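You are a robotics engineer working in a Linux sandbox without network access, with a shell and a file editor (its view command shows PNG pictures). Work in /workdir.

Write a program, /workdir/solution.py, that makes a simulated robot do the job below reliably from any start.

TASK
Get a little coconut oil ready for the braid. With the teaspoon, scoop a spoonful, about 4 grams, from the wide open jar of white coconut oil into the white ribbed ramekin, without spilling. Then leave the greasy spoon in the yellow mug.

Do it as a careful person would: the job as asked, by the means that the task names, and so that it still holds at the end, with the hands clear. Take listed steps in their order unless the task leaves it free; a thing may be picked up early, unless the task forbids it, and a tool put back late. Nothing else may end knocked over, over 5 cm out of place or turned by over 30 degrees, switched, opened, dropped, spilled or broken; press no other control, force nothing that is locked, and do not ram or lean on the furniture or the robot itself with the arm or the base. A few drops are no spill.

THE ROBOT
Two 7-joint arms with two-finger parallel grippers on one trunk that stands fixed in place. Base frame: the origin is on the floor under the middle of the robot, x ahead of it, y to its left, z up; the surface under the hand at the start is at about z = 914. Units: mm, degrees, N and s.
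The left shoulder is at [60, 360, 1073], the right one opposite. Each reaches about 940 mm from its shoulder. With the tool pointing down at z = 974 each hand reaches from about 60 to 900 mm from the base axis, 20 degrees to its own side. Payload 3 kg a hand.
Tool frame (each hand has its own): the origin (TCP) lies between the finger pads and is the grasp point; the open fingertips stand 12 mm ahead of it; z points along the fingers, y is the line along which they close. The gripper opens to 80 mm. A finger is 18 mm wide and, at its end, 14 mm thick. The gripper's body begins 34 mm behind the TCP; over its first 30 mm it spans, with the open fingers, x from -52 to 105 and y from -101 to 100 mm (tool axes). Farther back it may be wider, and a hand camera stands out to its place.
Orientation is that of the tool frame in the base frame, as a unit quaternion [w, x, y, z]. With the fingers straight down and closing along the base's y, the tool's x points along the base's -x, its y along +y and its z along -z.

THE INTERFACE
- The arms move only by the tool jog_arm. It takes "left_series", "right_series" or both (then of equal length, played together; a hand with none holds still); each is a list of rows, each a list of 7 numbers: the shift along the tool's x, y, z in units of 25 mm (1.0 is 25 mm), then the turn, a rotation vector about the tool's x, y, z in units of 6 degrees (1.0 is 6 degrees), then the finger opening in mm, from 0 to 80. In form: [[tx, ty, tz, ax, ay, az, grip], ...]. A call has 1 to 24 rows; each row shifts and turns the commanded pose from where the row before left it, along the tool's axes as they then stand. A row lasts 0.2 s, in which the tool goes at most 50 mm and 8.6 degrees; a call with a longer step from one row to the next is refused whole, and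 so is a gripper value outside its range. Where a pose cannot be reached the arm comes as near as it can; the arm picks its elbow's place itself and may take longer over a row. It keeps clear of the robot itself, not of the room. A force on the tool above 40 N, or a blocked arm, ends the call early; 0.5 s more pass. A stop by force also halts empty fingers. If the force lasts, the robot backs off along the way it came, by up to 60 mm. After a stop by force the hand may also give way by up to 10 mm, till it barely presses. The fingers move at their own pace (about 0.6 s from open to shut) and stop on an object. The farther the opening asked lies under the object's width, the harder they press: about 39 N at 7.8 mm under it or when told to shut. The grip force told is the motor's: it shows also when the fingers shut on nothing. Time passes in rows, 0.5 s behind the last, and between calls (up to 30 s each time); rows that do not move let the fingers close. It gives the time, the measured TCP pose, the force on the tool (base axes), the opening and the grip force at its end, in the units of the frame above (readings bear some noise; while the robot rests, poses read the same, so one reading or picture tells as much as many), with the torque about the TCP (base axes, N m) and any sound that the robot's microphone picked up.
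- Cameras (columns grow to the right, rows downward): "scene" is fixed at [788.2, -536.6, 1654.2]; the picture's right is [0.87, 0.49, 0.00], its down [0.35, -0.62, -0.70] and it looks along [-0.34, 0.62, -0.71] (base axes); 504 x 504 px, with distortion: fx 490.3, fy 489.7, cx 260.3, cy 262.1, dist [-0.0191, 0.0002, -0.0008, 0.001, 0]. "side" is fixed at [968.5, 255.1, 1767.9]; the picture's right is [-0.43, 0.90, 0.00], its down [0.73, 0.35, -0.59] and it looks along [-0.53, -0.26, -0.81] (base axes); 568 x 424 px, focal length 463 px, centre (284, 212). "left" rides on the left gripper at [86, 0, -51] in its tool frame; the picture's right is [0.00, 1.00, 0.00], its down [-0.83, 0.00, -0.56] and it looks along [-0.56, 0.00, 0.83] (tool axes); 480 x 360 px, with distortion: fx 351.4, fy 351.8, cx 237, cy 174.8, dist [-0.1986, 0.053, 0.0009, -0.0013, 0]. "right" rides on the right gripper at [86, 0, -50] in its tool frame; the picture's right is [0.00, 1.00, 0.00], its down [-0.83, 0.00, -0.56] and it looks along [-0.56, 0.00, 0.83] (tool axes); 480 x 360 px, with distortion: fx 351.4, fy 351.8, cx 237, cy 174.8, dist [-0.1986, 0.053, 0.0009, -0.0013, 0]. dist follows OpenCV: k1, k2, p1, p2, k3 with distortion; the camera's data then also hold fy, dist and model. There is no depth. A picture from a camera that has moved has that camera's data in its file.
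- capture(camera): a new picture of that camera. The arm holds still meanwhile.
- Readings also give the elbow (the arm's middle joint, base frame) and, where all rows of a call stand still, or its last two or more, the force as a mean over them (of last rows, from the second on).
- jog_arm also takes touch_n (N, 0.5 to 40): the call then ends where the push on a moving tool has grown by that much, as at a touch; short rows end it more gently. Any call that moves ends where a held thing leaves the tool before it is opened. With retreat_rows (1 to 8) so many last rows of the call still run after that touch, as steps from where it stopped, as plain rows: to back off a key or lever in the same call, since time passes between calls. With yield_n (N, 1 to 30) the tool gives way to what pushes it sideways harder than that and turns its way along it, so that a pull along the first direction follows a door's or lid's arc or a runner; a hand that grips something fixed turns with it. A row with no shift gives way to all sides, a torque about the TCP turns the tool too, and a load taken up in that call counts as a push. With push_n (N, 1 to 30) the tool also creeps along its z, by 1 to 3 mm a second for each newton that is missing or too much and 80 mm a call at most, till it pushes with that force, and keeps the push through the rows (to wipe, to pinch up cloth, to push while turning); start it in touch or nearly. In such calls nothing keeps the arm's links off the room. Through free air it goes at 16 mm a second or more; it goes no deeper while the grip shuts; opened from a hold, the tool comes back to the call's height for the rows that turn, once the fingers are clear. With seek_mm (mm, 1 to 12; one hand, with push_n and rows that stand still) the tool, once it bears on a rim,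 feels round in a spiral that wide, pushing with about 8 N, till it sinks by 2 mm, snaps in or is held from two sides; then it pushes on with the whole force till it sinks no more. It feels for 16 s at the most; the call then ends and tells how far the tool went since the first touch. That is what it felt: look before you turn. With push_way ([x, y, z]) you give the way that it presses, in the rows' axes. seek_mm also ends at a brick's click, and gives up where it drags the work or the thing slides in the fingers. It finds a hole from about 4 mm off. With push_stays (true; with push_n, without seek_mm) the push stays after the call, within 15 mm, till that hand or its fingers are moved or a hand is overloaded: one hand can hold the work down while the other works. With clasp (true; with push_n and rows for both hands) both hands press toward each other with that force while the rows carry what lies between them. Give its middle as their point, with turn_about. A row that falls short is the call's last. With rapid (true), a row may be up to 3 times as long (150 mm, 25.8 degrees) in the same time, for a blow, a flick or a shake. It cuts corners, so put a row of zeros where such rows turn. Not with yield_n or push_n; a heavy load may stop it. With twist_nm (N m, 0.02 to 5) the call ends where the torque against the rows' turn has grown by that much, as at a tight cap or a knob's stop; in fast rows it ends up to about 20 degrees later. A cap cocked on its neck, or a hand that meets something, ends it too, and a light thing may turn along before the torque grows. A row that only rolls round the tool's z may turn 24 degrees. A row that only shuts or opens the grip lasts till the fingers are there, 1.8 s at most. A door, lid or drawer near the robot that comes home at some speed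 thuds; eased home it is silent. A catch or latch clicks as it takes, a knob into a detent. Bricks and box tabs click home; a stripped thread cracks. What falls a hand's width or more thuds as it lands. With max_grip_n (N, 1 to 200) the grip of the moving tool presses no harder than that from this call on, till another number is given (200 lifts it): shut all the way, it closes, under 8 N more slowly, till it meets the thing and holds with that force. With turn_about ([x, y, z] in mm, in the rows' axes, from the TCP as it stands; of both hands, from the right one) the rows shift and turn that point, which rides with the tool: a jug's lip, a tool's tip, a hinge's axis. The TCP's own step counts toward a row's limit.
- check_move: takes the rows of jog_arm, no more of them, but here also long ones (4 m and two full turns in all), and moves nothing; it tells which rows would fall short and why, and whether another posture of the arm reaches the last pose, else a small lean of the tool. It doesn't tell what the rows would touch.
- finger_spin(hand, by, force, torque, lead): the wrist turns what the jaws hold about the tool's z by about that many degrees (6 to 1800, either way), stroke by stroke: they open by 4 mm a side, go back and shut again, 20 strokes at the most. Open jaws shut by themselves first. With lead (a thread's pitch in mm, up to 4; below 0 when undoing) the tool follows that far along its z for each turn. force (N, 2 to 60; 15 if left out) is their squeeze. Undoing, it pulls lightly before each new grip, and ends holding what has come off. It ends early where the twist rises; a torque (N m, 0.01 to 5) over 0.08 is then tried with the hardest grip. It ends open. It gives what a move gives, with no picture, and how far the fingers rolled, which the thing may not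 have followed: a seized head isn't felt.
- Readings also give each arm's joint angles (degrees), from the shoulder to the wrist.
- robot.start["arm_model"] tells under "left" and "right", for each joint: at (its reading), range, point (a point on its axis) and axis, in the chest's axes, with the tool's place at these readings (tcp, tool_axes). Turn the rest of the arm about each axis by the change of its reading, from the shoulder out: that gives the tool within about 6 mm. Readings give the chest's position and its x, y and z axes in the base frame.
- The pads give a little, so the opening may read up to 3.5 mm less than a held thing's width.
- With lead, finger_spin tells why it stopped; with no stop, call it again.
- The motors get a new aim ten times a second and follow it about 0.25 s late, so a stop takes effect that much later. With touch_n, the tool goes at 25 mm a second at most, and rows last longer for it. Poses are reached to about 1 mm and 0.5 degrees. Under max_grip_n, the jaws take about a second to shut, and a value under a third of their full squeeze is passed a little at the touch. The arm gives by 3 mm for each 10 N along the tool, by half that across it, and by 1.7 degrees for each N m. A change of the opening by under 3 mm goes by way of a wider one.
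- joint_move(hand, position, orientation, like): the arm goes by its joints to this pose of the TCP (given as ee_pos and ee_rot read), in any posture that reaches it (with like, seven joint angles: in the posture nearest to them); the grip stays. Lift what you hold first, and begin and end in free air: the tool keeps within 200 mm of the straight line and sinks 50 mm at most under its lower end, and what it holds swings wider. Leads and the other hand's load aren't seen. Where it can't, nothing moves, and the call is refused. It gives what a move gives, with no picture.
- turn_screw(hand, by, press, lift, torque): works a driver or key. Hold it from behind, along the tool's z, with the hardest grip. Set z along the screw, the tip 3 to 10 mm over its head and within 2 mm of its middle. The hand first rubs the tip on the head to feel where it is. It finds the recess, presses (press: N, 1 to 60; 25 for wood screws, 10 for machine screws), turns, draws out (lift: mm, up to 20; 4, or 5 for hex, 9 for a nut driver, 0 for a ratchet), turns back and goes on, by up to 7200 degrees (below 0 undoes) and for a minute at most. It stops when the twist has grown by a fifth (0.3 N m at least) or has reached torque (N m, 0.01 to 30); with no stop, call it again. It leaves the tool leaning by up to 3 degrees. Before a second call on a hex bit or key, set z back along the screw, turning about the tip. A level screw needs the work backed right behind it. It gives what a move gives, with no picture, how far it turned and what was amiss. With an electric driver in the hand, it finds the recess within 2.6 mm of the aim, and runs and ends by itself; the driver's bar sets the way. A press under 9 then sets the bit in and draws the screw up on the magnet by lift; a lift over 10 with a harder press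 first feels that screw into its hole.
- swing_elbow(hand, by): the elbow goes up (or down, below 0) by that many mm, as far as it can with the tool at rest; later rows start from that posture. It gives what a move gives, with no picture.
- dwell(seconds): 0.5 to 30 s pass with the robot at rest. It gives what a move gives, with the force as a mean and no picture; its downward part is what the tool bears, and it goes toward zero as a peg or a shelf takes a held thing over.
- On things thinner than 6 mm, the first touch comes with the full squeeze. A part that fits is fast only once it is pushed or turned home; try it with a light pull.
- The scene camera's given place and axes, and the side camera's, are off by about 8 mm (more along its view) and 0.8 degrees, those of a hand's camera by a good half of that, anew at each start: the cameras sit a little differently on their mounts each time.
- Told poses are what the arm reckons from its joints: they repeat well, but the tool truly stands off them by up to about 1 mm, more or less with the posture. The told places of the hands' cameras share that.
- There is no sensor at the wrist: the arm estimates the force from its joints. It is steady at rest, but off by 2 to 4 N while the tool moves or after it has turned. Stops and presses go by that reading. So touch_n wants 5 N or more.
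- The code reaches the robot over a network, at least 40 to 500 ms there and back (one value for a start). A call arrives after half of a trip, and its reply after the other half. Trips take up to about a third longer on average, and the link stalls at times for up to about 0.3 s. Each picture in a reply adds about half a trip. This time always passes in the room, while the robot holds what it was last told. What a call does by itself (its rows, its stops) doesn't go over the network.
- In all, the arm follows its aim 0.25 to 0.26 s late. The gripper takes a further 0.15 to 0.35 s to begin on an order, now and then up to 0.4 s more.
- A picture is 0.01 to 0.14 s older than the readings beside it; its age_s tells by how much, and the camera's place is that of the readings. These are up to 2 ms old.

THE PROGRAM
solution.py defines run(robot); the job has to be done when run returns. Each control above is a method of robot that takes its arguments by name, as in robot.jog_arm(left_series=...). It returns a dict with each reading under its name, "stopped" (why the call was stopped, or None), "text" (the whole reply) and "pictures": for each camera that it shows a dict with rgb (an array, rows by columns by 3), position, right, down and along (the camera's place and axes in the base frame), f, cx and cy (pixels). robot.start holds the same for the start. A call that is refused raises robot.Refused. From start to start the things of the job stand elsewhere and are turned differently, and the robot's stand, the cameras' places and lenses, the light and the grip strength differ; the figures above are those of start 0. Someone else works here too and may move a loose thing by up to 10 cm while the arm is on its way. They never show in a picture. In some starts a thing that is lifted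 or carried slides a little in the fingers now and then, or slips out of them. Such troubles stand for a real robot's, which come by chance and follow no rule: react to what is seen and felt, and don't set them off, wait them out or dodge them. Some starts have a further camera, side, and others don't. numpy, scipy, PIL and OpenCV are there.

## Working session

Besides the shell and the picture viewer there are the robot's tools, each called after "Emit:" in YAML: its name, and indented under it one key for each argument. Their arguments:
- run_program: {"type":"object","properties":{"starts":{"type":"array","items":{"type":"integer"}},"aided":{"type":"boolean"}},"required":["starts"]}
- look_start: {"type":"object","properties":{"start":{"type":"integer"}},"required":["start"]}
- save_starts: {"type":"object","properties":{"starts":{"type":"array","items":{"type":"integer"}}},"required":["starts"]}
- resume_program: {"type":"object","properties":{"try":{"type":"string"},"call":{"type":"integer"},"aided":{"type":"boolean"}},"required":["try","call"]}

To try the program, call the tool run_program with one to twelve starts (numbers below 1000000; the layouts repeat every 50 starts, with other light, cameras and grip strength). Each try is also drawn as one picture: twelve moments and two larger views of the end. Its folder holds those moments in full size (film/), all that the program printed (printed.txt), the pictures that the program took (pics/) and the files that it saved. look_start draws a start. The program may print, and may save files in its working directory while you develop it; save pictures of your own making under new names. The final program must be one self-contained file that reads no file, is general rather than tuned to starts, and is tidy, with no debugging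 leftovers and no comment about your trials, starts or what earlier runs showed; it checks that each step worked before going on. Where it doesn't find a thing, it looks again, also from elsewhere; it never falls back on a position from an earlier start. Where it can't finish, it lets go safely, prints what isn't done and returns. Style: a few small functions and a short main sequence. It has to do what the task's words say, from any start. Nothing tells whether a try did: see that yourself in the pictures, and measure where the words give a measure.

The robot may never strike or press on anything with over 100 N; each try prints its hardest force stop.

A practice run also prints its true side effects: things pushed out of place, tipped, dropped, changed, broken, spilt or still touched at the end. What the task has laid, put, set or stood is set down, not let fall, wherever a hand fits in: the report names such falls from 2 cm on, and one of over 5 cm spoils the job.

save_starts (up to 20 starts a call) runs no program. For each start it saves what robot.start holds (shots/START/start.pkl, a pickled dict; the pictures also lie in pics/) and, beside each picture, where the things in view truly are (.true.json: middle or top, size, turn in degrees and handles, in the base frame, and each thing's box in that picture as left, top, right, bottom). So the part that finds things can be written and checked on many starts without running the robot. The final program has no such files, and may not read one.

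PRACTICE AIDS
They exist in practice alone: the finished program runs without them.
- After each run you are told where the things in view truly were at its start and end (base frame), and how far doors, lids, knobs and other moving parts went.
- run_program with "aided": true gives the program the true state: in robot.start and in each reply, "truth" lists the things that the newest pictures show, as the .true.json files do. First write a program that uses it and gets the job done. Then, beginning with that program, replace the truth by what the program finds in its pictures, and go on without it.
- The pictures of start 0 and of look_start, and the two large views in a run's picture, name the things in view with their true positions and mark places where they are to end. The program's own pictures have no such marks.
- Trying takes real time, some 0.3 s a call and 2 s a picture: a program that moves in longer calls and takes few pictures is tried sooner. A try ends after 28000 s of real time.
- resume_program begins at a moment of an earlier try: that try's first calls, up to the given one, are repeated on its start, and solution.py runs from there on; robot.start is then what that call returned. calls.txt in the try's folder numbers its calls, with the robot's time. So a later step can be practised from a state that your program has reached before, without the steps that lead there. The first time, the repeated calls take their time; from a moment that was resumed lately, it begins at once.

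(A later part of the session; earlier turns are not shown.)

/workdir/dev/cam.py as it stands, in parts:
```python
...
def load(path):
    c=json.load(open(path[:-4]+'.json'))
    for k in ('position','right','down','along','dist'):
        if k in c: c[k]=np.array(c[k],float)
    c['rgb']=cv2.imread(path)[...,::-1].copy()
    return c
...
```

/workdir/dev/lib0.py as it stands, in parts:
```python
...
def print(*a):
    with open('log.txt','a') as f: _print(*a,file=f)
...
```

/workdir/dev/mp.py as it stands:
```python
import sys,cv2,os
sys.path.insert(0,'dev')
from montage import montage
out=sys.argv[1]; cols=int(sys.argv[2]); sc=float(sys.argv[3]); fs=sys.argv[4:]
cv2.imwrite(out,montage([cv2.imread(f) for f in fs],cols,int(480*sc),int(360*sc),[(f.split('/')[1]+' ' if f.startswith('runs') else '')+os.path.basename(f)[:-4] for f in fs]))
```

View /workdir/tmp/m.png

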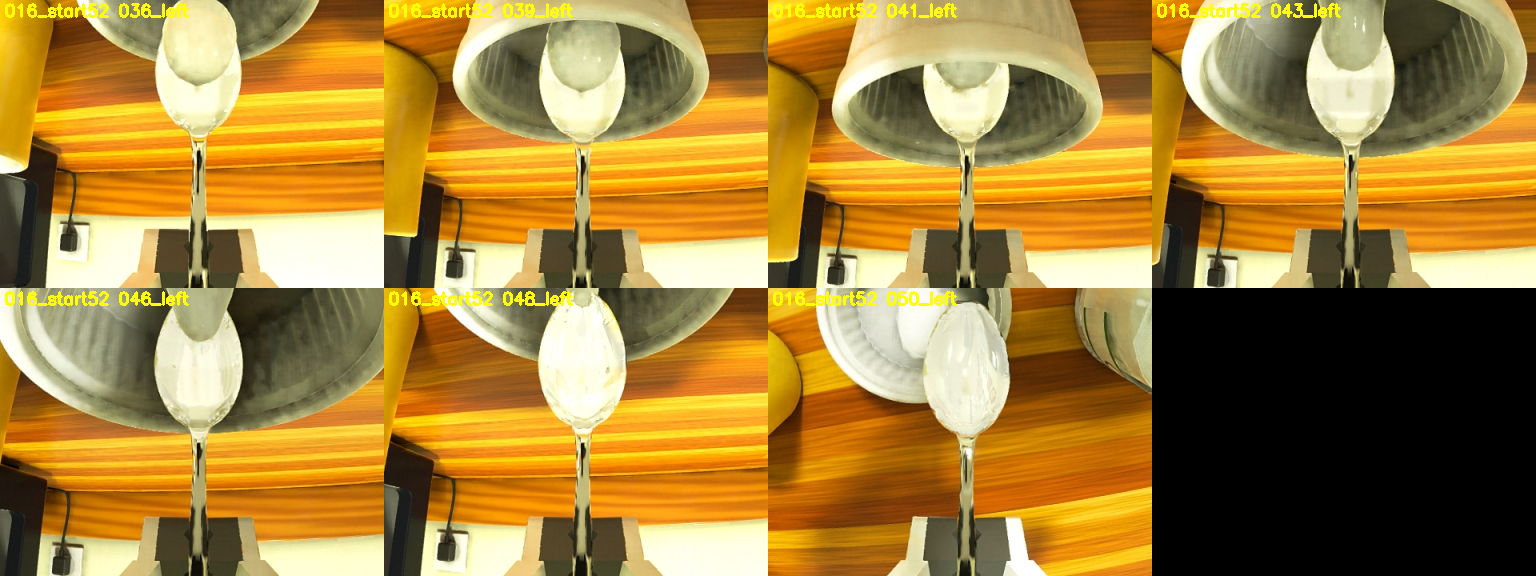

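```bash
cd /workdir && ls . dev runs shots && cat dev/lib0.py && cat dev/cam.py dev/last.sh dev/layouts.py
```

```text
.:
dev
pics
runs
shots
solution.py
start0
tmp

dev:
cam.py
crop.py
e1.py
e2.py
e3.py
e4.py
e5.py
e6.py
e7.py
e8.py
e9.py
last.sh
layouts.py
lib0.py
montage.py
mp.py

runs:
002_start0
003_start0
004_start0
005_start0
006_start0
006_start10
006_start17
006_start5
007_start2
008_start2
009_start2
010_start52
011_start52
012_start52
013_start52
014_start52
015_start52
016_start52

shots:
0
1
10
11
12
13
14
15
16
17
18
19
2
3
4
5
6
7
8
9
import numpy as np, cv2, json, pickle
from scipy.spatial.transform import Rotation as Rot

def unit(v):
    v=np.asarray(v,float); return v/np.linalg.norm(v)
def frame(az, pitch=0.0, roll=0.0):
    """tool x heads along azimuth az; pitch>0 turns tool x downward"""
    a=np.radians(az)
    x=np.array([np.cos(a),np.sin(a),0]); z=np.array([0,0,-1.]); y=np.cross(z,x)
    return np.column_stack([x,y,z])@Rot.from_euler('y',-pitch,degrees=True).as_matrix()@Rot.from_euler('x',roll,degrees=True).as_matrix()
class Arm:
    def __init__(s,robot,side,world):
        s.r=robot; s.side=side; s.w=world; s.grip=80.0 if robot.start[side+'_width']>70 else 0.0
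    @property
    def last(s): return s.w['last']
    def pose(s):
        q=s.last[s.side+'_ee_rot']
        return np.array(s.last[s.side+'_ee_pos'],float), Rot.from_quat([q[1],q[2],q[3],q[0]]).as_matrix()
    def rows(s,poses,step=40,turn=8):
        p,R=s.pose(); out=[]
        for p1,R1 in poses:
            p1=np.asarray(p1,float)
            rv=Rot.from_matrix(R.T@R1).as_rotvec(degrees=True)
            n=max(1,int(np.ceil(max(np.linalg.norm(p1-p)/step,np.linalg.norm(rv)/turn))))
            d=(p1-p)/n
            for i in range(n):
                out.append([*(R.T@d/25),*(rv/n/6),s.grip])
                R=R@Rot.from_rotvec(rv/n,degrees=True).as_matrix()
            p=p1
        return [[float(v) for v in r] for r in out]
    def note(s,r):
        s.w['last']=r
        for t in r.get('truth',[]) if isinstance(r.get('truth',[]),list) else r['truth'].get('things',[]): s.w['truth'][t['name']]=t
        return r
    def play(s,rows,**kw):
        for i in range(0,len(rows),24):
            r=s.note(s.r.jog_arm(**{s.side+'_series':rows[i:i+24]},**kw))
            if r['stopped']:
                print('STOP',r['stopped']); break
        return r
    def go(s,poses,step=40,turn=8,**kw):
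        r=s.play(s.rows(poses,step,turn),**kw)
        p,R=s.pose()
        print(s.side,'t',r['time_s'],'at',p,'err',np.round(p-poses[-1][0],1),round(np.degrees(Rot.from_matrix(R.T@poses[-1][1]).magnitude()),1),'F',r[s.side+'_wrist_force'],'w',r[s.side+'_width'],r[s.side+'_finger_force'],'q',r[s.side+'_joint angles'])
        return r
    def setgrip(s,g,**kw):
        s.grip=float(g); return s.play([[0,0,0,0,0,0,s.grip]],**kw)
    def snap(s,cam=None):
        r=s.r.capture(camera=cam or s.side)
        for t in r.get('truth',[]) if isinstance(r.get('truth',[]),list) else r['truth'].get('things',[]): s.w['truth'][t['name']]=t
        return r
CAM=np.array([86,0,-51.]); ALONG=unit([-0.56,0,0.83])
def view(target,dist,az,pitch):
    R=frame(az,pitch)
    return np.asarray(target,float)-R@(CAM+ALONG*dist),R
def setup(robot):
    w={'last':robot.start,'truth':{}}
    L=Arm(robot,'left',w); Rr=Arm(robot,'right',w); L.note(robot.start)
    return w,L,Rr
TILT=28
_t=np.radians(TILT)
GR=np.array([-15-12*np.sin(_t),0,-(9*np.sin(_t)+0.5+12*np.cos(_t))])   # TCP in spoon frame (x to bowl, z down)
TIP=np.array([68,0,-9.]); BOWL=np.array([44,0,-8.])
def sp_pose(point,at,az,pitch,roll=0):
    S=frame(az,pitch,roll)
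    return np.asarray(at,float)+S@(GR-point), S@Rot.from_euler('y',TILT,degrees=True).as_matrix()
def show(w,names=('teaspoon','coconut oil jar','oil dish')):
    for n,t in w['truth'].items():
        if n in names or ('oil' in n and n not in ('oil brush','coconut oil lid','coconut oil lump','coconut oil jar','oil dish')): print('   ',t)
_print=print
def print(*a):
    with open('log.txt','a') as f: _print(*a,file=f)
def calib(L,az):
    global GR,TILT
    t=L.w['truth']['teaspoon']; p,Rm=L.pose()
    S=frame(az,t['tilt']); o=np.array(t['centre'])+S@[0,0,7]
    GR=S.T@(p-o); GR[1]=0; TILT=Rot.from_matrix(S.T@Rm).as_rotvec(degrees=True)[1]
    print('calib',GR.round(1),round(TILT,1))
import numpy as np, cv2, json
def load(path):
    c=json.load(open(path[:-4]+'.json'))
    for k in ('position','right','down','along','dist'):
        if k in c: c[k]=np.array(c[k],float)
    c['rgb']=cv2.imread(path)[...,::-1].copy()
    return c
def project(c,P):
    P=np.asarray(P,float); d=P-c['position']
    z=d@c['along']; x=d@c['right']/z; y=d@c['down']/z
    k1,k2,p1,p2,k3=c.get('dist',np.zeros(5))
    r=x*x+y*y; g=1+r*(k1+r*(k2+r*k3))
    return np.stack([c['cx']+c['f']*(x*g+2*p1*x*y+p2*(r+2*x*x)),c['cy']+c.get('fy',c['f'])*(y*g+2*p2*x*y+p1*(r+2*y*y))],-1)
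def plane(c,o,u,v,ur,vr,s=4,grid=10):
    U,V=np.meshgrid(np.arange(ur[0],ur[1],1/s),np.arange(vr[1],vr[0],-1/s))
    px=project(c,np.asarray(o,float)+U[...,None]*np.asarray(u,float)+V[...,None]*np.asarray(v,float)).astype(np.float32)
    im=cv2.remap(c['rgb'][...,::-1],px[...,0],px[...,1],cv2.INTER_CUBIC)
    if grid:
        g=im.copy()
        for a in range(int(np.ceil(ur[0]/grid))*grid,int(ur[1]),grid):
            x=int((a-ur[0])*s); cv2.line(g,(x,0),(x,im.shape[0]),(255,255,0),1); cv2.putText(im,str(a),(x+1,10),0,0.35,(255,255,255),1)
        for a in range(int(np.ceil(vr[0]/grid))*grid,int(vr[1]),grid):
            y=int((vr[1]-a)*s); cv2.line(g,(0,y),(im.shape[1],y),(255,255,0),1); cv2.putText(im,str(a),(1,y-1),0,0.35,(255,255,255),1)
        im=cv2.addWeighted(im,0.7,g,0.3,0)
    return im
d=$(ls -d runs/* | tail -1); sed -e "s/'size': [^]]*],//; s/'handles.*//; s/ q \[.*//" $d/log.txt | tail -${3:-40}; tail -1 $d/calls.txt;  python3 dev/mp.py tmp/m.png $1 $2 $(ls $d/pics/*left.png | grep -v 000_) $(ls $d/pics/*right.png | grep -v 000_)
import json,glob,pickle,os
for i in sorted(int(d) for d in os.listdir('shots')):
    T={}
    for f in glob.glob(f'shots/{i}/pics/*.true.json'):
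        for t in json.load(open(f))['things']: T[t['name']]=t
    s=pickle.load(open(f'shots/{i}/start.pkl','rb'))
    print(i, 'side' in s['pictures'], s['left_ee_pos'], s['right_ee_pos'], s['chest position'], s['pictures']['scene']['position'])
    for n,t in T.items():
        if 'key' in n and n!='pizza key': continue
        print('    ',n,t['centre'],t.get('size'),t.get('yaw'),t.get('foot_top_z'),t.get('handles'))
```

```bash
cd /workdir && cat dev/e2.py dev/e8.py dev/e9.py dev/mp.py dev/crop.py; python3 dev/layouts.py
```

```text
def run(robot):
    w,L,R=setup(robot)
    T=w['truth']
    for k in range(4):
        for i in range(2):
            sp=np.array(T['teaspoon']['centre']); sp[2]=914; az=T['teaspoon']['yaw']
            L.grip=30.
            L.go([sp_pose(np.zeros(3),sp+[0,0,40],az,0)]); robot.dwell(seconds=1); L.snap()
        sp=np.array(T['teaspoon']['centre']); sp[2]=914; az=T['teaspoon']['yaw']
        L.go([sp_pose(np.zeros(3),sp+[0,0,20],az,0),sp_pose(np.zeros(3),sp,az,0)],step=8,touch_n=6)
        L.setgrip(0); L.snap(); show(w,('teaspoon',))
        L.go([sp_pose(np.zeros(3),sp+[0,0,140],az,0)],step=20); L.snap(); show(w,('teaspoon',))
        if L.last['left_width']>3: break
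    jar=np.array(T['coconut oil jar']['centre'])
    R.go([view(jar+[0,0,30],300,-80,20)])
    L.go([sp_pose(np.zeros(3),sp+[0,0,140],a,20) for a in (140,225)])
    jar[2]=0
    A=225
    h=np.array([np.cos(np.radians(A)),np.sin(np.radians(A)),0])
    L.go([sp_pose(TIP,jar+[0,0,1060],A,30),sp_pose(TIP,jar-8*h+[0,0,1010],A,55)]); L.snap(); R.snap(); show(w)
    L.note(robot.dwell(seconds=0.5))
def run(robot):
    w,L,R=setup(robot)
    T=w['truth']
    jar=np.array([645,59,0.]); A=225; dish=np.array([628,-73,0.])
    h=np.array([np.cos(np.radians(A)),np.sin(np.radians(A)),0]); s=np.cross([0,0,-1],h)
    R.go([([400,-330,1300],frame(180,0))])
    def P(l): return [sp_pose(TIP,jar+v[0]*h+[0,0,v[1]],A,v[2]) for v in l]
    seg=[(-12,975,55),(5,945,55),(20,940,50),(33,945,42),(33,960,30),(32,975,18),(31,990,6),(28,1010,0)]
    L.go(P([(-10,1005,50)]),step=15); L.snap(); calib(L,A)
    L.go(P(seg[:1]),step=10)
    L.go(P(seg[1:]),step=6,turn=5); L.snap()
    L.go([sp_pose(BOWL,jar+[0,0,1030],A,20),sp_pose(BOWL,dish+[0,0,1030],200,40),sp_pose(BOWL,dish+[0,0,990],170,70)],step=25); L.snap(); calib(L,170)
    L.note(robot.dwell(seconds=0.5))
def run(robot):
    w,L,R=setup(robot)
    T=w['truth']
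    A=170; dish=np.array([628,-73,0.])
    h=np.array([np.cos(np.radians(A)),np.sin(np.radians(A)),0]); s=np.cross([0,0,-1],h)
    L.snap(); calib(L,A)
    def P(l): return [sp_pose(TIP,dish+v[0]*h+[0,0,v[1]]+(v[3]*s if len(v)>3 else 0),A+(v[4] if len(v)>4 else 0),v[2]) for v in l]
    for step,seg in SEGS:
        L.go(P(seg),step=step,turn=6); L.snap(); show(w,('teaspoon','oil dish'))
    L.go([sp_pose(TIP,dish+[0,0,1030]+40*s,A,0)],step=25); L.snap()
import sys,cv2,os
sys.path.insert(0,'dev')
from montage import montage
out=sys.argv[1]; cols=int(sys.argv[2]); sc=float(sys.argv[3]); fs=sys.argv[4:]
cv2.imwrite(out,montage([cv2.imread(f) for f in fs],cols,int(480*sc),int(360*sc),[(f.split('/')[1]+' ' if f.startswith('runs') else '')+os.path.basename(f)[:-4] for f in fs]))
import sys,cv2,os,numpy as np
sys.path.insert(0,'dev')
from montage import montage
out=sys.argv[1]; cols=int(sys.argv[2]); sc=float(sys.argv[3]); box=None; ims=[];lab=[]
for a in sys.argv[4:]:
    if ',' in a: box=[int(v) for v in a.split(',')]; continue
    ims.append(cv2.imread(a)[box[1]:box[1]+box[3],box[0]:box[0]+box[2]]); lab.append(a.split('/')[1].replace('start','')+' '+os.path.basename(a)[:-4])
cv2.imwrite(out,montage(ims,cols,int(ims[0].shape[1]*sc),int(ims[0].shape[0]*sc),lab))
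0 True [635.9, 184.1, 1225.3] [457.6, -161.2, 1263.0] [-0.0, 0.1, 1073.0] [ 788.2 -536.6 1654.2]
     teaspoon [614.0, 263.0, 921.0] [140.0, 29.0, 14.0] -166.0 [914.0, 928.0] [[633.0, 268.0, 921.0]]
     coconut oil jar [437.0, -127.0, 954.0] [84.0, 84.0, 80.0] 156.0 [914.0, 994.0] None
     oil dish [645.0, -184.0, 937.0] [90.0, 88.0, 46.0] 72.0 [914.0, 960.0] None
     mug [769.0, -40.0, 961.0] [116.0, 78.0, 95.0] -62.0 [914.0, 1009.0] [[794.0, -88.0, 969.0]]
     pizza key [503.0, -398.0, 1092.0] None None None [[503.0, -396.0, 1092.0]]
1 True [501.8, 233.0, 1303.4] [505.0, -134.6, 1274.4] [-0.1, -0.1, 1073.0] [ 797.6  810.6 1559.1]
     teaspoon [577.0, 419.0, 921.0] [140.0, 29.0, 14.0] -85.0 [914.0, 928.0] [[575.0, 438.0, 921.0]]
     coconut oil jar [426.0, -108.0, 954.0] [84.0, 84.0, 80.0] -68.0 [914.0, 994.0] None
     oil dish [529.0, 11.0, 937.0] [90.0, 88.0, 46.0] -175.0 [914.0, 960.0] None
     mug [611.0, -145.0, 961.0] [116.0, 78.0, 95.0] 152.0 [914.0, 1009.0] [[564.0, -120.0, 969.0]]
2 True [606.1, 318.1, 1229.2] [497.0, -155.0, 1286.3] [-0.0, -0.1, 1073.0] [ 958.3   63.4 1785.8]
     teaspoon [467.0, 276.0, 921.0] [140.0, 29.0, 14.0] 51.0 [914.0, 928.0] [[455.0, 261.0, 921.0]]
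     coconut oil jar [645.0, 59.0, 954.0] [84.0, 84.0, 80.0] 109.0 [914.0, 994.0] None
     oil dish [628.0, -73.0, 937.0] [90.0, 88.0, 46.0] 137.0 [914.0, 960.0] None
     mug [654.0, -219.0, 961.0] [116.0, 78.0, 95.0] -63.0 [914.0, 1009.0] [[679.0, -266.0, 969.0]]
     pizza key [503.0, -348.0, 1092.0] None None None [[503.0, -346.0, 1092.0]]
3 True [580.9, 248.5, 1267.3] [553.5, -319.9, 1319.5] [0.1, -0.1, 1073.1] [ 994.4  536.5 1740.2]
     teaspoon [636.0, 366.0, 921.0] [140.0, 29.0, 14.0] -32.0 [914.0, 928.0] [[620.0, 376.0, 921.0]]
     coconut oil jar [729.0, -105.0, 954.0] [84.0, 84.0, 80.0] 101.0 [914.0, 994.0] None
     oil dish [592.0, -136.0, 937.0] [90.0, 88.0, 46.0] 75.0 [914.0, 960.0] None
     mug [771.0, -292.0, 961.0] [116.0, 78.0, 95.0] 50.0 [914.0, 1009.0] [[806.0, -250.0, 969.0]]
     pizza key [553.0, -398.0, 1092.0] None None None [[553.0, -396.0, 1092.0]]
4 True [496.2, 367.9, 1227.2] [521.1, -114.5, 1243.6] [-0.2, -0.0, 1073.0] [ 898.   670.8 1573.1]
     teaspoon [552.0, 371.0, 921.0] [140.0, 29.0, 14.0] -35.0 [914.0, 928.0] [[536.0, 382.0, 921.0]]
     coconut oil jar [387.0, 11.0, 954.0] [84.0, 84.0, 80.0] 87.0 [914.0, 994.0] None
     oil dish [565.0, -63.0, 937.0] [90.0, 88.0, 46.0] -73.0 [914.0, 960.0] None
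     mug [680.0, 60.0, 961.0] [116.0, 78.0, 95.0] -170.0 [914.0, 1009.0] [[628.0, 51.0, 969.0]]
     pizza key [453.0, -348.0, 1092.0] None None None [[453.0, -346.0, 1092.0]]
5 True [543.3, 232.0, 1267.8] [441.6, -263.8, 1294.5] [0.1, -0.0, 1073.0] [ 883.4 -433.1 1717.1]
     teaspoon [527.0, 153.0, 921.0] [140.0, 29.0, 14.0] -129.0 [914.0, 928.0] [[539.0, 168.0, 921.0]]
     coconut oil jar [495.0, -29.0, 954.0] [84.0, 84.0, 80.0] 96.0 [914.0, 994.0] None
     oil dish [777.0, -179.0, 937.0] [90.0, 88.0, 46.0] -132.0 [914.0, 960.0] None
     mug [609.0, -163.0, 961.0] [116.0, 78.0, 95.0] -137.0 [914.0, 1009.0] [[569.0, -199.0, 969.0]]
     pizza key [503.0, -398.0, 1092.0] None None None [[503.0, -396.0, 1092.0]]
6 True [579.6, 114.4, 1276.9] [433.2, -282.9, 1283.8] [-0.1, -0.0, 1072.9] [ 978.4 -539.8 1701.2]
     teaspoon [576.0, 258.0, 921.0] [140.0, 29.0, 14.0] -116.0 [914.0, 928.0] [[584.0, 275.0, 921.0]]
     coconut oil jar [607.0, -233.0, 954.0] [84.0, 84.0, 80.0] 48.0 [914.0, 994.0] None
     oil dish [738.0, -149.0, 937.0] [90.0, 88.0, 46.0] 68.0 [914.0, 960.0] None
     mug [561.0, -362.0, 961.0] [116.0, 78.0, 95.0] 168.0 [914.0, 1009.0] [[509.0, -351.0, 969.0]]
     pizza key [503.0, -448.0, 1092.0] None None None [[503.0, -446.0, 1092.0]]
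7 True [468.4, 125.1, 1264.6] [563.2, -279.0, 1285.4] [-0.2, -0.2, 1073.1] [1001.   316.8 1688.5]
     teaspoon [536.0, 225.0, 921.0] [140.0, 29.0, 14.0] 34.0 [914.0, 928.0] [[520.0, 214.0, 921.0]]
     coconut oil jar [647.0, -116.0, 954.0] [84.0, 84.0, 80.0] 96.0 [914.0, 994.0] None
     oil dish [685.0, 39.0, 937.0] [90.0, 88.0, 46.0] -123.0 [914.0, 960.0] None
     mug [630.0, -256.0, 961.0] [116.0, 78.0, 95.0] 101.0 [914.0, 1009.0] [[620.0, -203.0, 969.0]]
     pizza key [503.0, -348.0, 1092.0] None None None [[503.0, -346.0, 1092.0]]
8 True [445.6, 192.2, 1291.6] [487.1, -207.4, 1273.7] [-0.1, -0.0, 1073.0] [ 856.  -552.  1614.4]
     teaspoon [565.0, 269.0, 921.0] [140.0, 29.0, 14.0] -121.0 [914.0, 928.0] [[575.0, 286.0, 921.0]]
     coconut oil jar [502.0, -60.0, 954.0] [84.0, 84.0, 80.0] -118.0 [914.0, 994.0] None
     oil dish [702.0, -106.0, 937.0] [90.0, 88.0, 46.0] 112.0 [914.0, 960.0] None
     mug [705.0, -251.0, 961.0] [116.0, 78.0, 95.0] 0.0 [914.0, 1009.0] [[759.0, -250.0, 969.0]]
     pizza key [553.0, -448.0, 1092.0] None None None [[553.0, -446.0, 1092.0]]
9 True [646.8, 212.9, 1238.6] [481.1, -242.9, 1250.3] [0.1, -0.1, 1073.0] [ 949.5 -162.  1806.5]
     teaspoon [581.0, 320.0, 921.0] [140.0, 29.0, 14.0] 25.0 [914.0, 928.0] [[564.0, 312.0, 921.0]]
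     coconut oil jar [443.0, -182.0, 954.0] [84.0, 84.0, 80.0] -37.0 [914.0, 994.0] None
     oil dish [539.0, -17.0, 937.0] [90.0, 88.0, 46.0] 68.0 [914.0, 960.0] None
     mug [772.0, -142.0, 961.0] [116.0, 78.0, 95.0] -95.0 [914.0, 1009.0] [[767.0, -195.0, 969.0]]
     pizza key [503.0, -398.0, 1092.0] None None None [[503.0, -396.0, 1092.0]]
10 True [516.5, 262.5, 1301.6] [509.5, -184.9, 1271.8] [-0.1, 0.1, 1073.1] [ 869.4 -322.8 1781.2]
     teaspoon [503.0, 282.0, 921.0] [140.0, 29.0, 14.0] 169.0 [914.0, 928.0] [[522.0, 278.0, 921.0]]
     coconut oil jar [581.0, -67.0, 954.0] [84.0, 84.0, 80.0] -12.0 [914.0, 994.0] None
     oil dish [745.0, -94.0, 937.0] [90.0, 88.0, 46.0] 87.0 [914.0, 960.0] None
     mug [561.0, -190.0, 961.0] [116.0, 78.0, 95.0] 165.0 [914.0, 1009.0] [[509.0, -176.0, 969.0]]
     pizza key [503.0, -398.0, 1092.0] None None None [[503.0, -396.0, 1092.0]]
11 True [560.0, 219.3, 1268.3] [597.1, -351.3, 1294.4] [0.1, 0.0, 1073.0] [ 870.9  548.4 1632.4]
     teaspoon [665.0, 192.0, 921.0] [140.0, 29.0, 14.0] 114.0 [914.0, 928.0] [[673.0, 174.0, 921.0]]
     coconut oil jar [614.0, -159.0, 954.0] [84.0, 84.0, 80.0] 120.0 [914.0, 994.0] None
     oil dish [820.0, -18.0, 937.0] [90.0, 88.0, 46.0] 76.0 [914.0, 960.0] None
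     mug [756.0, -227.0, 961.0] [116.0, 78.0, 95.0] 44.0 [914.0, 1009.0] [[794.0, -190.0, 969.0]]
     pizza key [553.0, -348.0, 1092.0] None None None [[553.0, -346.0, 1092.0]]
12 True [609.6, 313.7, 1286.6] [602.5, -297.9, 1269.8] [-0.0, -0.1, 1073.0] [ 968.   666.7 1543.1]
     teaspoon [654.0, 305.0, 921.0] [140.0, 29.0, 14.0] 103.0 [914.0, 928.0] [[659.0, 286.0, 921.0]]
     coconut oil jar [744.0, 7.0, 954.0] [84.0, 84.0, 80.0] -4.0 [914.0, 994.0] None
     oil dish [573.0, -152.0, 937.0] [90.0, 88.0, 46.0] -82.0 [914.0, 960.0] None
     mug [768.0, -123.0, 961.0] [116.0, 78.0, 95.0] 8.0 [914.0, 1009.0] [[821.0, -116.0, 969.0]]
     pizza key [503.0, -398.0, 1092.0] None None None [[503.0, -396.0, 1092.0]]
13 True [518.0, 179.3, 1246.3] [589.4, -210.5, 1265.0] [-0.0, 0.2, 1072.8] [ 192.8 -570.7 1582.9]
     teaspoon [573.0, 348.0, 921.0] [140.0, 29.0, 14.0] -29.0 [914.0, 928.0] [[556.0, 357.0, 921.0]]
     coconut oil jar [477.0, -171.0, 954.0] [84.0, 84.0, 80.0] -176.0 [914.0, 994.0] None
     oil dish [659.0, 6.0, 937.0] [90.0, 88.0, 46.0] -94.0 [914.0, 960.0] None
     mug [628.0, -145.0, 961.0] [116.0, 78.0, 95.0] 105.0 [914.0, 1009.0] [[614.0, -93.0, 969.0]]
14 True [460.6, 235.6, 1312.5] [513.8, -169.7, 1264.9] [0.2, -0.0, 1073.3] [1023.7  402.8 1793.2]
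     teaspoon [690.0, 369.0, 921.0] [140.0, 29.0, 14.0] -51.0 [914.0, 928.0] [[678.0, 384.0, 921.0]]
     coconut oil jar [486.0, -48.0, 954.0] [84.0, 84.0, 80.0] 72.0 [914.0, 994.0] None
     oil dish [668.0, -10.0, 937.0] [90.0, 88.0, 46.0] -15.0 [914.0, 960.0] None
     mug [624.0, -156.0, 961.0] [116.0, 78.0, 95.0] -114.0 [914.0, 1009.0] [[601.0, -204.0, 969.0]]
     pizza key [553.0, -398.0, 1092.0] None None None [[553.0, -396.0, 1092.0]]
15 True [562.6, 101.1, 1274.1] [536.2, -339.9, 1223.3] [0.0, -0.1, 1073.0] [ 882.9 -296.  1759.8]
     teaspoon [471.0, 77.0, 921.0] [140.0, 29.0, 14.0] 100.0 [914.0, 928.0] [[475.0, 58.0, 921.0]]
     coconut oil jar [640.0, -60.0, 954.0] [84.0, 84.0, 80.0] 22.0 [914.0, 994.0] None
     oil dish [660.0, -215.0, 937.0] [90.0, 88.0, 46.0] -82.0 [914.0, 960.0] None
     mug [515.0, -194.0, 961.0] [116.0, 78.0, 95.0] -88.0 [914.0, 1009.0] [[516.0, -247.0, 969.0]]
     pizza key [453.0, -448.0, 1092.0] None None None [[453.0, -446.0, 1092.0]]
16 True [492.8, 207.7, 1228.1] [540.4, -247.1, 1277.5] [0.1, -0.0, 1073.0] [ 782.3 -506.3 1790.1]
     teaspoon [622.0, 435.0, 921.0] [140.0, 29.0, 14.0] -68.0 [914.0, 928.0] [[615.0, 453.0, 921.0]]
     coconut oil jar [570.0, -207.0, 954.0] [84.0, 84.0, 80.0] 179.0 [914.0, 994.0] None
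     oil dish [649.0, -24.0, 937.0] [90.0, 88.0, 46.0] -37.0 [914.0, 960.0] None
     mug [746.0, -265.0, 961.0] [116.0, 78.0, 95.0] -76.0 [914.0, 1009.0] [[760.0, -317.0, 969.0]]
     pizza key [503.0, -398.0, 1092.0] None None None [[503.0, -396.0, 1092.0]]
17 True [540.6, 168.2, 1323.1] [491.8, -326.2, 1250.4] [0.0, -0.1, 1072.9] [ 818.7  376.7 1766.9]
     teaspoon [559.0, 113.0, 921.0] [140.0, 29.0, 14.0] 143.0 [914.0, 928.0] [[575.0, 102.0, 921.0]]
     coconut oil jar [517.0, -37.0, 954.0] [84.0, 84.0, 80.0] 46.0 [914.0, 994.0] None
     oil dish [778.0, -56.0, 937.0] [90.0, 88.0, 46.0] -126.0 [914.0, 960.0] None
     mug [817.0, -269.0, 961.0] [116.0, 78.0, 95.0] 137.0 [914.0, 1009.0] [[777.0, -233.0, 969.0]]
     pizza key [553.0, -398.0, 1092.0] None None None [[553.0, -396.0, 1092.0]]
18 True [558.6, 165.5, 1290.8] [493.0, -191.3, 1231.2] [0.0, 0.0, 1073.1] [ 818.8 -548.2 1725.4]
     teaspoon [560.0, 379.0, 921.0] [140.0, 29.0, 14.0] 62.0 [914.0, 928.0] [[551.0, 362.0, 921.0]]
     coconut oil jar [541.0, -70.0, 954.0] [84.0, 84.0, 80.0] -61.0 [914.0, 994.0] None
     oil dish [778.0, -130.0, 937.0] [90.0, 88.0, 46.0] 34.0 [914.0, 960.0] None
     mug [657.0, -273.0, 961.0] [116.0, 78.0, 95.0] 144.0 [914.0, 1009.0] [[613.0, -242.0, 969.0]]
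19 True [528.1, 220.1, 1301.4] [513.2, -226.0, 1319.7] [0.1, 0.1, 1073.0] [ 931.4 -514.9 1581.5]
     teaspoon [638.0, 195.0, 921.0] [140.0, 29.0, 14.0] -103.0 [914.0, 928.0] [[642.0, 214.0, 921.0]]
     coconut oil jar [449.0, -212.0, 954.0] [84.0, 84.0, 80.0] -172.0 [914.0, 994.0] None
     oil dish [494.0, -55.0, 937.0] [90.0, 88.0, 46.0] 113.0 [914.0, 960.0] None
     mug [732.0, -101.0, 961.0] [116.0, 78.0, 95.0] 13.0 [914.0, 1009.0] [[784.0, -89.0, 969.0]]
     pizza key [503.0, -448.0, 1092.0] None None None [[503.0, -446.0, 1092.0]]
```

View /workdir/start0/pics/000_scene.png

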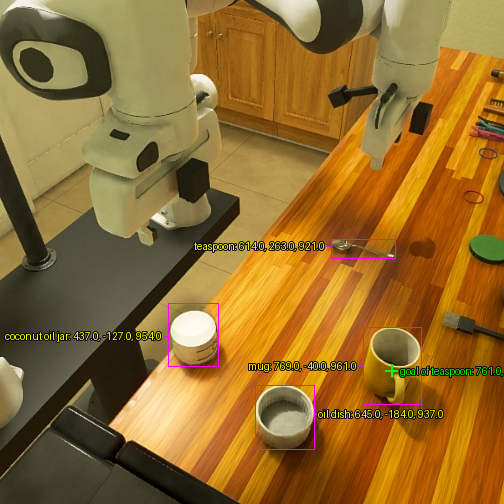

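View /workdir/runs/016_start52/film.png

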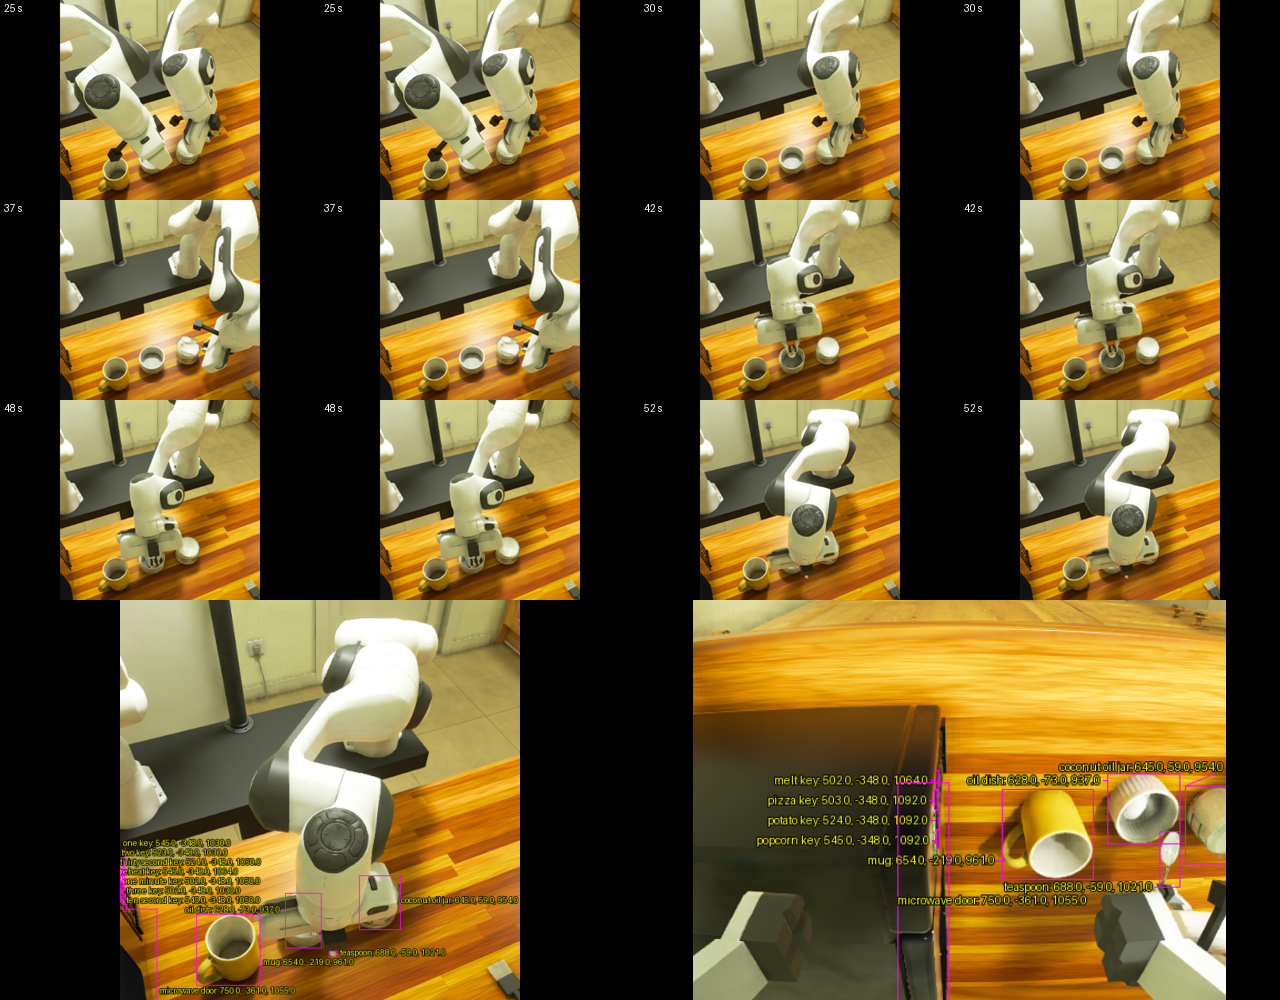

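```bash
cd /workdir && python3 -c "
import pickle
s=pickle.load(open('shots/0/start.pkl','rb'))
import pprint
pprint.pprint(s['arm_model'],width=200)
print([k for k in s])
print(s['pictures']['left'].keys())
"; ls runs/*/pics | wc -l; cat shots/0/pics/*scene.true.json | head -c 3000
```

```text
{'left': {'at': [12.38, 7.99, 5.08, 85.7, -0.78, 86.3, 17.41],
          'axis': [[0.0, 0.0, -1.0], [0.2143, 0.9768, 0.0], [-0.1358, 0.0298, -0.9903], [0.2991, 0.9541, -0.0123], [-0.952, 0.2993, 0.0639], [0.3, 0.954, 0.0013], [-0.001, -0.0011, 1.0]],
          'point': [[60.0, 360.0, 0.0], [60.0, 360.0, 0.0], [102.9, 350.6, 312.9], [180.8, 326.0, 301.5], [551.7, 210.5, 359.3], [551.7, 210.5, 359.3], [635.8, 184.2, 252.3]],
          'range': [[-164.0, 164.0], [-99.0, 99.0], [-164.0, 164.0], [6.0, 174.0], [-164.0, 164.0], [-33.0, 179.0], [-209.0, 119.0]],
          'slides': [False, False, False, False, False, False, False],
          'tcp': [635.9, 184.3, 152.3],
          'tool_axes': [[-1.0, 0.0007, -0.001], [0.0007, 1.0, 0.0011], [0.001, 0.0011, -1.0]]},
 'right': {'at': [15.64, -20.05, 8.78, 111.37, 3.02, 88.52, 23.86],
           'axis': [[0.0, 0.0, 1.0], [-0.2696, 0.963, 0.0], [-0.3302, -0.0924, 0.9394], [-0.4045, 0.913, -0.0523], [0.9145, 0.4037, -0.0266], [-0.4038, 0.9148, 0.0003], [-0.0009, -0.0001, -1.0]],
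           'point': [[60.0, -360.0, 0.0], [60.0, -360.0, 0.0], [-44.3, -389.2, 296.8], [26.0, -356.4, 324.8], [377.4, -196.6, 396.9], [377.4, -196.6, 396.9], [457.9, -161.1, 289.9]],
           'range': [[-164.0, 164.0], [-99.0, 99.0], [-164.0, 164.0], [6.0, 174.0], [-164.0, 164.0], [-33.0, 179.0], [-209.0, 119.0]],
           'slides': [False, False, False, False, False, False, False],
           'tcp': [457.8, -161.1, 189.9],
           'tool_axes': [[-1.0, 0.0008, 0.0009], [0.0008, 1.0, -0.0001], [-0.0009, -0.0001, -1.0]]}}
['stopped', 'text', 'time_s', 'left_ee_pos', 'left_ee_rot', 'left_wrist_force', 'left_moment', 'left_width', 'left_finger_force', 'left_joint angles', 'left_elbow', 'right_ee_pos', 'right_ee_rot', 'right_wrist_force', 'right_moment', 'right_width', 'right_finger_force', 'right_joint angles', 'right_elbow', 'chest position', 'chest axes', 'pictures', 'arm_model']
dict_keys(['position', 'right', 'down', 'along', 'f', 'cx', 'cy', 'fy', 'dist', 'model', 'age_s', 'rgb'])
527
{"time_s": 0.0, "things": [{"name": "teaspoon", "centre": [614.0, 263.0, 921.0], "size": [140.0, 29.0, 14.0], "yaw": -166.0, "tilt": 0, "foot_top_z": [914.0, 928.0], "handles": [[633.0, 268.0, 921.0]], "box": [331, 239, 395, 258]}, {"name": "coconut oil jar", "centre": [437.0, -127.0, 954.0], "size": [84.0, 84.0, 80.0], "yaw": 156.0, "tilt": 0, "foot_top_z": [914.0, 994.0], "box": [168, 303, 218, 366]}, {"name": "oil dish", "centre": [645.0, -184.0, 937.0], "size": [90.0, 88.0, 46.0], "yaw": 72.0, "tilt": 0, "foot_top_z": [914.0, 960.0], "box": [255, 385, 314, 449]}, {"name": "mug", "centre": [769.0, -40.0, 961.0], "size": [116.0, 78.0, 95.0], "yaw": -62.0, "tilt": 0, "foot_top_z": [914.0, 1009.0], "handles": [[794.0, -88.0, 969.0]], "box": [363, 327, 421, 404]}, {"name": "pizza key",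 "centre": [503.0, -398.0, 1092.0], "handles": [[503.0, -396.0, 1092.0]], "moves": "slides", "axis": [0.0, -1.0, 0.0], "now": -0.0, "shut_open": [0.0, 2.0]}, {"name": "popcorn key", "centre": [545.0, -398.0, 1092.0], "handles": [[545.0, -396.0, 1092.0]], "moves": "slides", "axis": [0.0, -1.0, 0.0], "now": -0.0, "shut_open": [0.0, 2.0]}, {"name": "plate key", "centre": [524.0, -398.0, 1078.0], "handles": [[524.0, -396.0, 1078.0]], "moves": "slides", "axis": [0.0, -1.0, 0.0], "now": -0.0, "shut_open": [0.0, 2.0]}, {"name": "drink key", "centre": [545.0, -398.0, 1078.0], "handles": [[545.0, -396.0, 1078.0]], "moves": "slides", "axis": [0.0, -1.0, 0.0], "now": -0.0, "shut_open": [0.0, 2.0]}, {"name": "melt key", "centre": [502.0, -398.0, 1064.0], "handles": [[502.0, -396.0, 1064.0]], "moves": "slides", "axis": [0.0, -1.0, 0.0], "now": -0.0, "shut_open": [0.0, 2.0]}, {"name": "soften key", "centre": [524.0, -398.0, 1064.0], "handles": [[524.0, -396.0, 1064.0]], "moves": "slides", "axis": [0.0, -1.0, 0.0], "now": -0.0, "shut_open": [0.0, 2.0]}, {"name": "one minute key", "centre": [502.0, -398.0, 1050.0], "handles": [[502.0, -396.0, 1050.0]], "moves": "slides", "axis": [0.0, -1.0, 0.0], "now": -0.0, "shut_open": [0.0, 2.0]}, {"name": "reheat key", "centre": [545.0, -398.0, 1064.0], "handles": [[545.0, -396.0, 1064.0]], "moves": "slides", "axis": [0.0, -1.0, 0.0], "now": -0.0, "shut_open": [0.0, 2.0]}, {"name": "thirty second key", "centre": [524.0, -398.0, 1050.0], "handles": [[524.0, -396.0, 1050.0]], "moves": "slides", "axis": [0.0, -1.0, 0.0], "now": -0.0, "shut_open": [0.0, 2.0]}, {"name": "ten second key", "centre": [545.0, -398.0, 1050.0], "handles": [[545.0, -396.0, 1050.0]], "moves": "slides", "axis": [0.0, -1.0, 0.0], "now": -0.0, "shut_open": [0.0, 2.0]}, {"name": "three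 key", "centre": [502.0, -398.0, 1030.0], "handles": [[502.0, -396.0, 1030.0]], "moves": "slides", "axis": [0.0, -1.0, 0.0], "now": -0.0, "shut_open": [0.0, 2.0]}, {"name": "two key", "centre": [523.0, -398.0, 1030.0], "handles": [[523.0, -396.0, 1030.0]], "moves": "slides", "axis": [0.0, -1.0, 0.0], "now": -0.0, "shut_open": [0.0, 2.0]}]}
```

```bash
cd /workdir && for d in runs/003* runs/004* runs/005* runs/006_start0 runs/006_start10; do echo == $d; ls $d; cut -c1-110 $d/calls.txt | grep -v capture | head -60; done | head -150
```

```text
== runs/003_start0
calls.txt
film
film.png
pics
printed.txt
solution.py
1 2.1 s jog_arm
3 3.6 s jog_arm
5 5.1 s jog_arm
7 7.8 s jog_arm
9 9.6 s jog_arm
11 12.7 s jog_arm
13 16.2 s jog_arm
14 21.8 s jog_arm
15 24.2 s jog_arm
16 28.7 s jog_arm
== runs/004_start0
calls.txt
film
film.png
pics
printed.txt
solution.py
1 2.1 s jog_arm
3 3.6 s jog_arm
5 5.1 s jog_arm
7 7.8 s jog_arm
9 9.6 s jog_arm
10 10.5 s jog_arm
11 11.7 s jog_arm
12 12.6 s jog_arm
13 13.8 s jog_arm
14 14.8 s jog_arm
15 15.9 s jog_arm
16 16.9 s jog_arm
17 18.1 s jog_arm
18 19.0 s jog_arm
19 20.2 s jog_arm
== runs/005_start0
calls.txt
film
film.png
pics
printed.txt
solution.py
1 2.1 s jog_arm
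3 3.6 s jog_arm
5 5.0 s jog_arm
7 7.7 s jog_arm
8 9.1 s jog_arm
10 12.4 s jog_arm
12 14.5 s jog_arm
14 15.8 s jog_arm
16 17.2 s jog_arm
18 19.9 s jog_arm
19 21.2 s jog_arm
21 23.8 s jog_arm
23 25.8 s jog_arm
25 27.2 s jog_arm
27 28.6 s jog_arm
29 31.3 s jog_arm
30 32.7 s jog_arm
32 35.5 s jog_arm
34 37.4 s jog_arm
36 38.8 s jog_arm
38 40.1 s jog_arm
40 42.8 s jog_arm
41 44.1 s jog_arm
43 47.5 s jog_arm
45 50.6 s jog_arm
46 54.2 s jog_arm
== runs/006_start0
calls.txt
film
film.png
log.txt
pics
printed.txt
solution.py
1 2.1 s jog_arm
2 3.9 s dwell
4 5.2 s jog_arm
5 7.0 s dwell
7 9.6 s jog_arm
8 11.0 s jog_arm
9 12.7 s jog_arm
10 14.7 s jog_arm
11 16.5 s jog_arm
12 18.2 s jog_arm
13 20.0 s jog_arm
14 21.7 s jog_arm
15 24.5 s jog_arm
16 26.0 s jog_arm
17 27.9 s jog_arm
19 29.8 s jog_arm
20 31.6 s dwell
22 32.9 s jog_arm
23 34.7 s dwell
25 37.4 s jog_arm
26 38.7 s jog_arm
27 40.5 s jog_arm
28 42.0 s jog_arm
29 43.2 s jog_arm
31 45.4 s jog_arm
32 47.1 s dwell
34 48.4 s jog_arm
35 50.1 s dwell
37 52.9 s jog_arm
38 54.3 s jog_arm
39 56.2 s jog_arm
40 58.2 s jog_arm
41 59.6 s jog_arm
42 60.5 s jog_arm
44 67.5 s jog_arm
45 69.3 s dwell
47 70.6 s jog_arm
48 72.3 s dwell
50 73.7 s jog_arm
51 75.0 s jog_arm
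52 76.0 s jog_arm
53 77.3 s jog_arm
54 78.3 s jog_arm
56 79.6 s jog_arm
57 81.4 s dwell
59 82.7 s jog_arm
60 84.5 s dwell
62 85.8 s jog_arm
63 87.1 s jog_arm
64 88.1 s jog_arm
65 89.5 s jog_arm
66 90.4 s jog_arm
68 91.8 s jog_arm
69 93.5 s dwell
71 94.9 s jog_arm
72 96.6 s dwell
74 97.9 s jog_arm
75 99.3 s jog_arm
76 100.3 s jog_arm
77 101.7 s jog_arm
== runs/006_start10
calls.txt
film
film.png
log.txt
pics
printed.txt
solution.py
1 2.5 s jog_arm
2 4.3 s dwell
```

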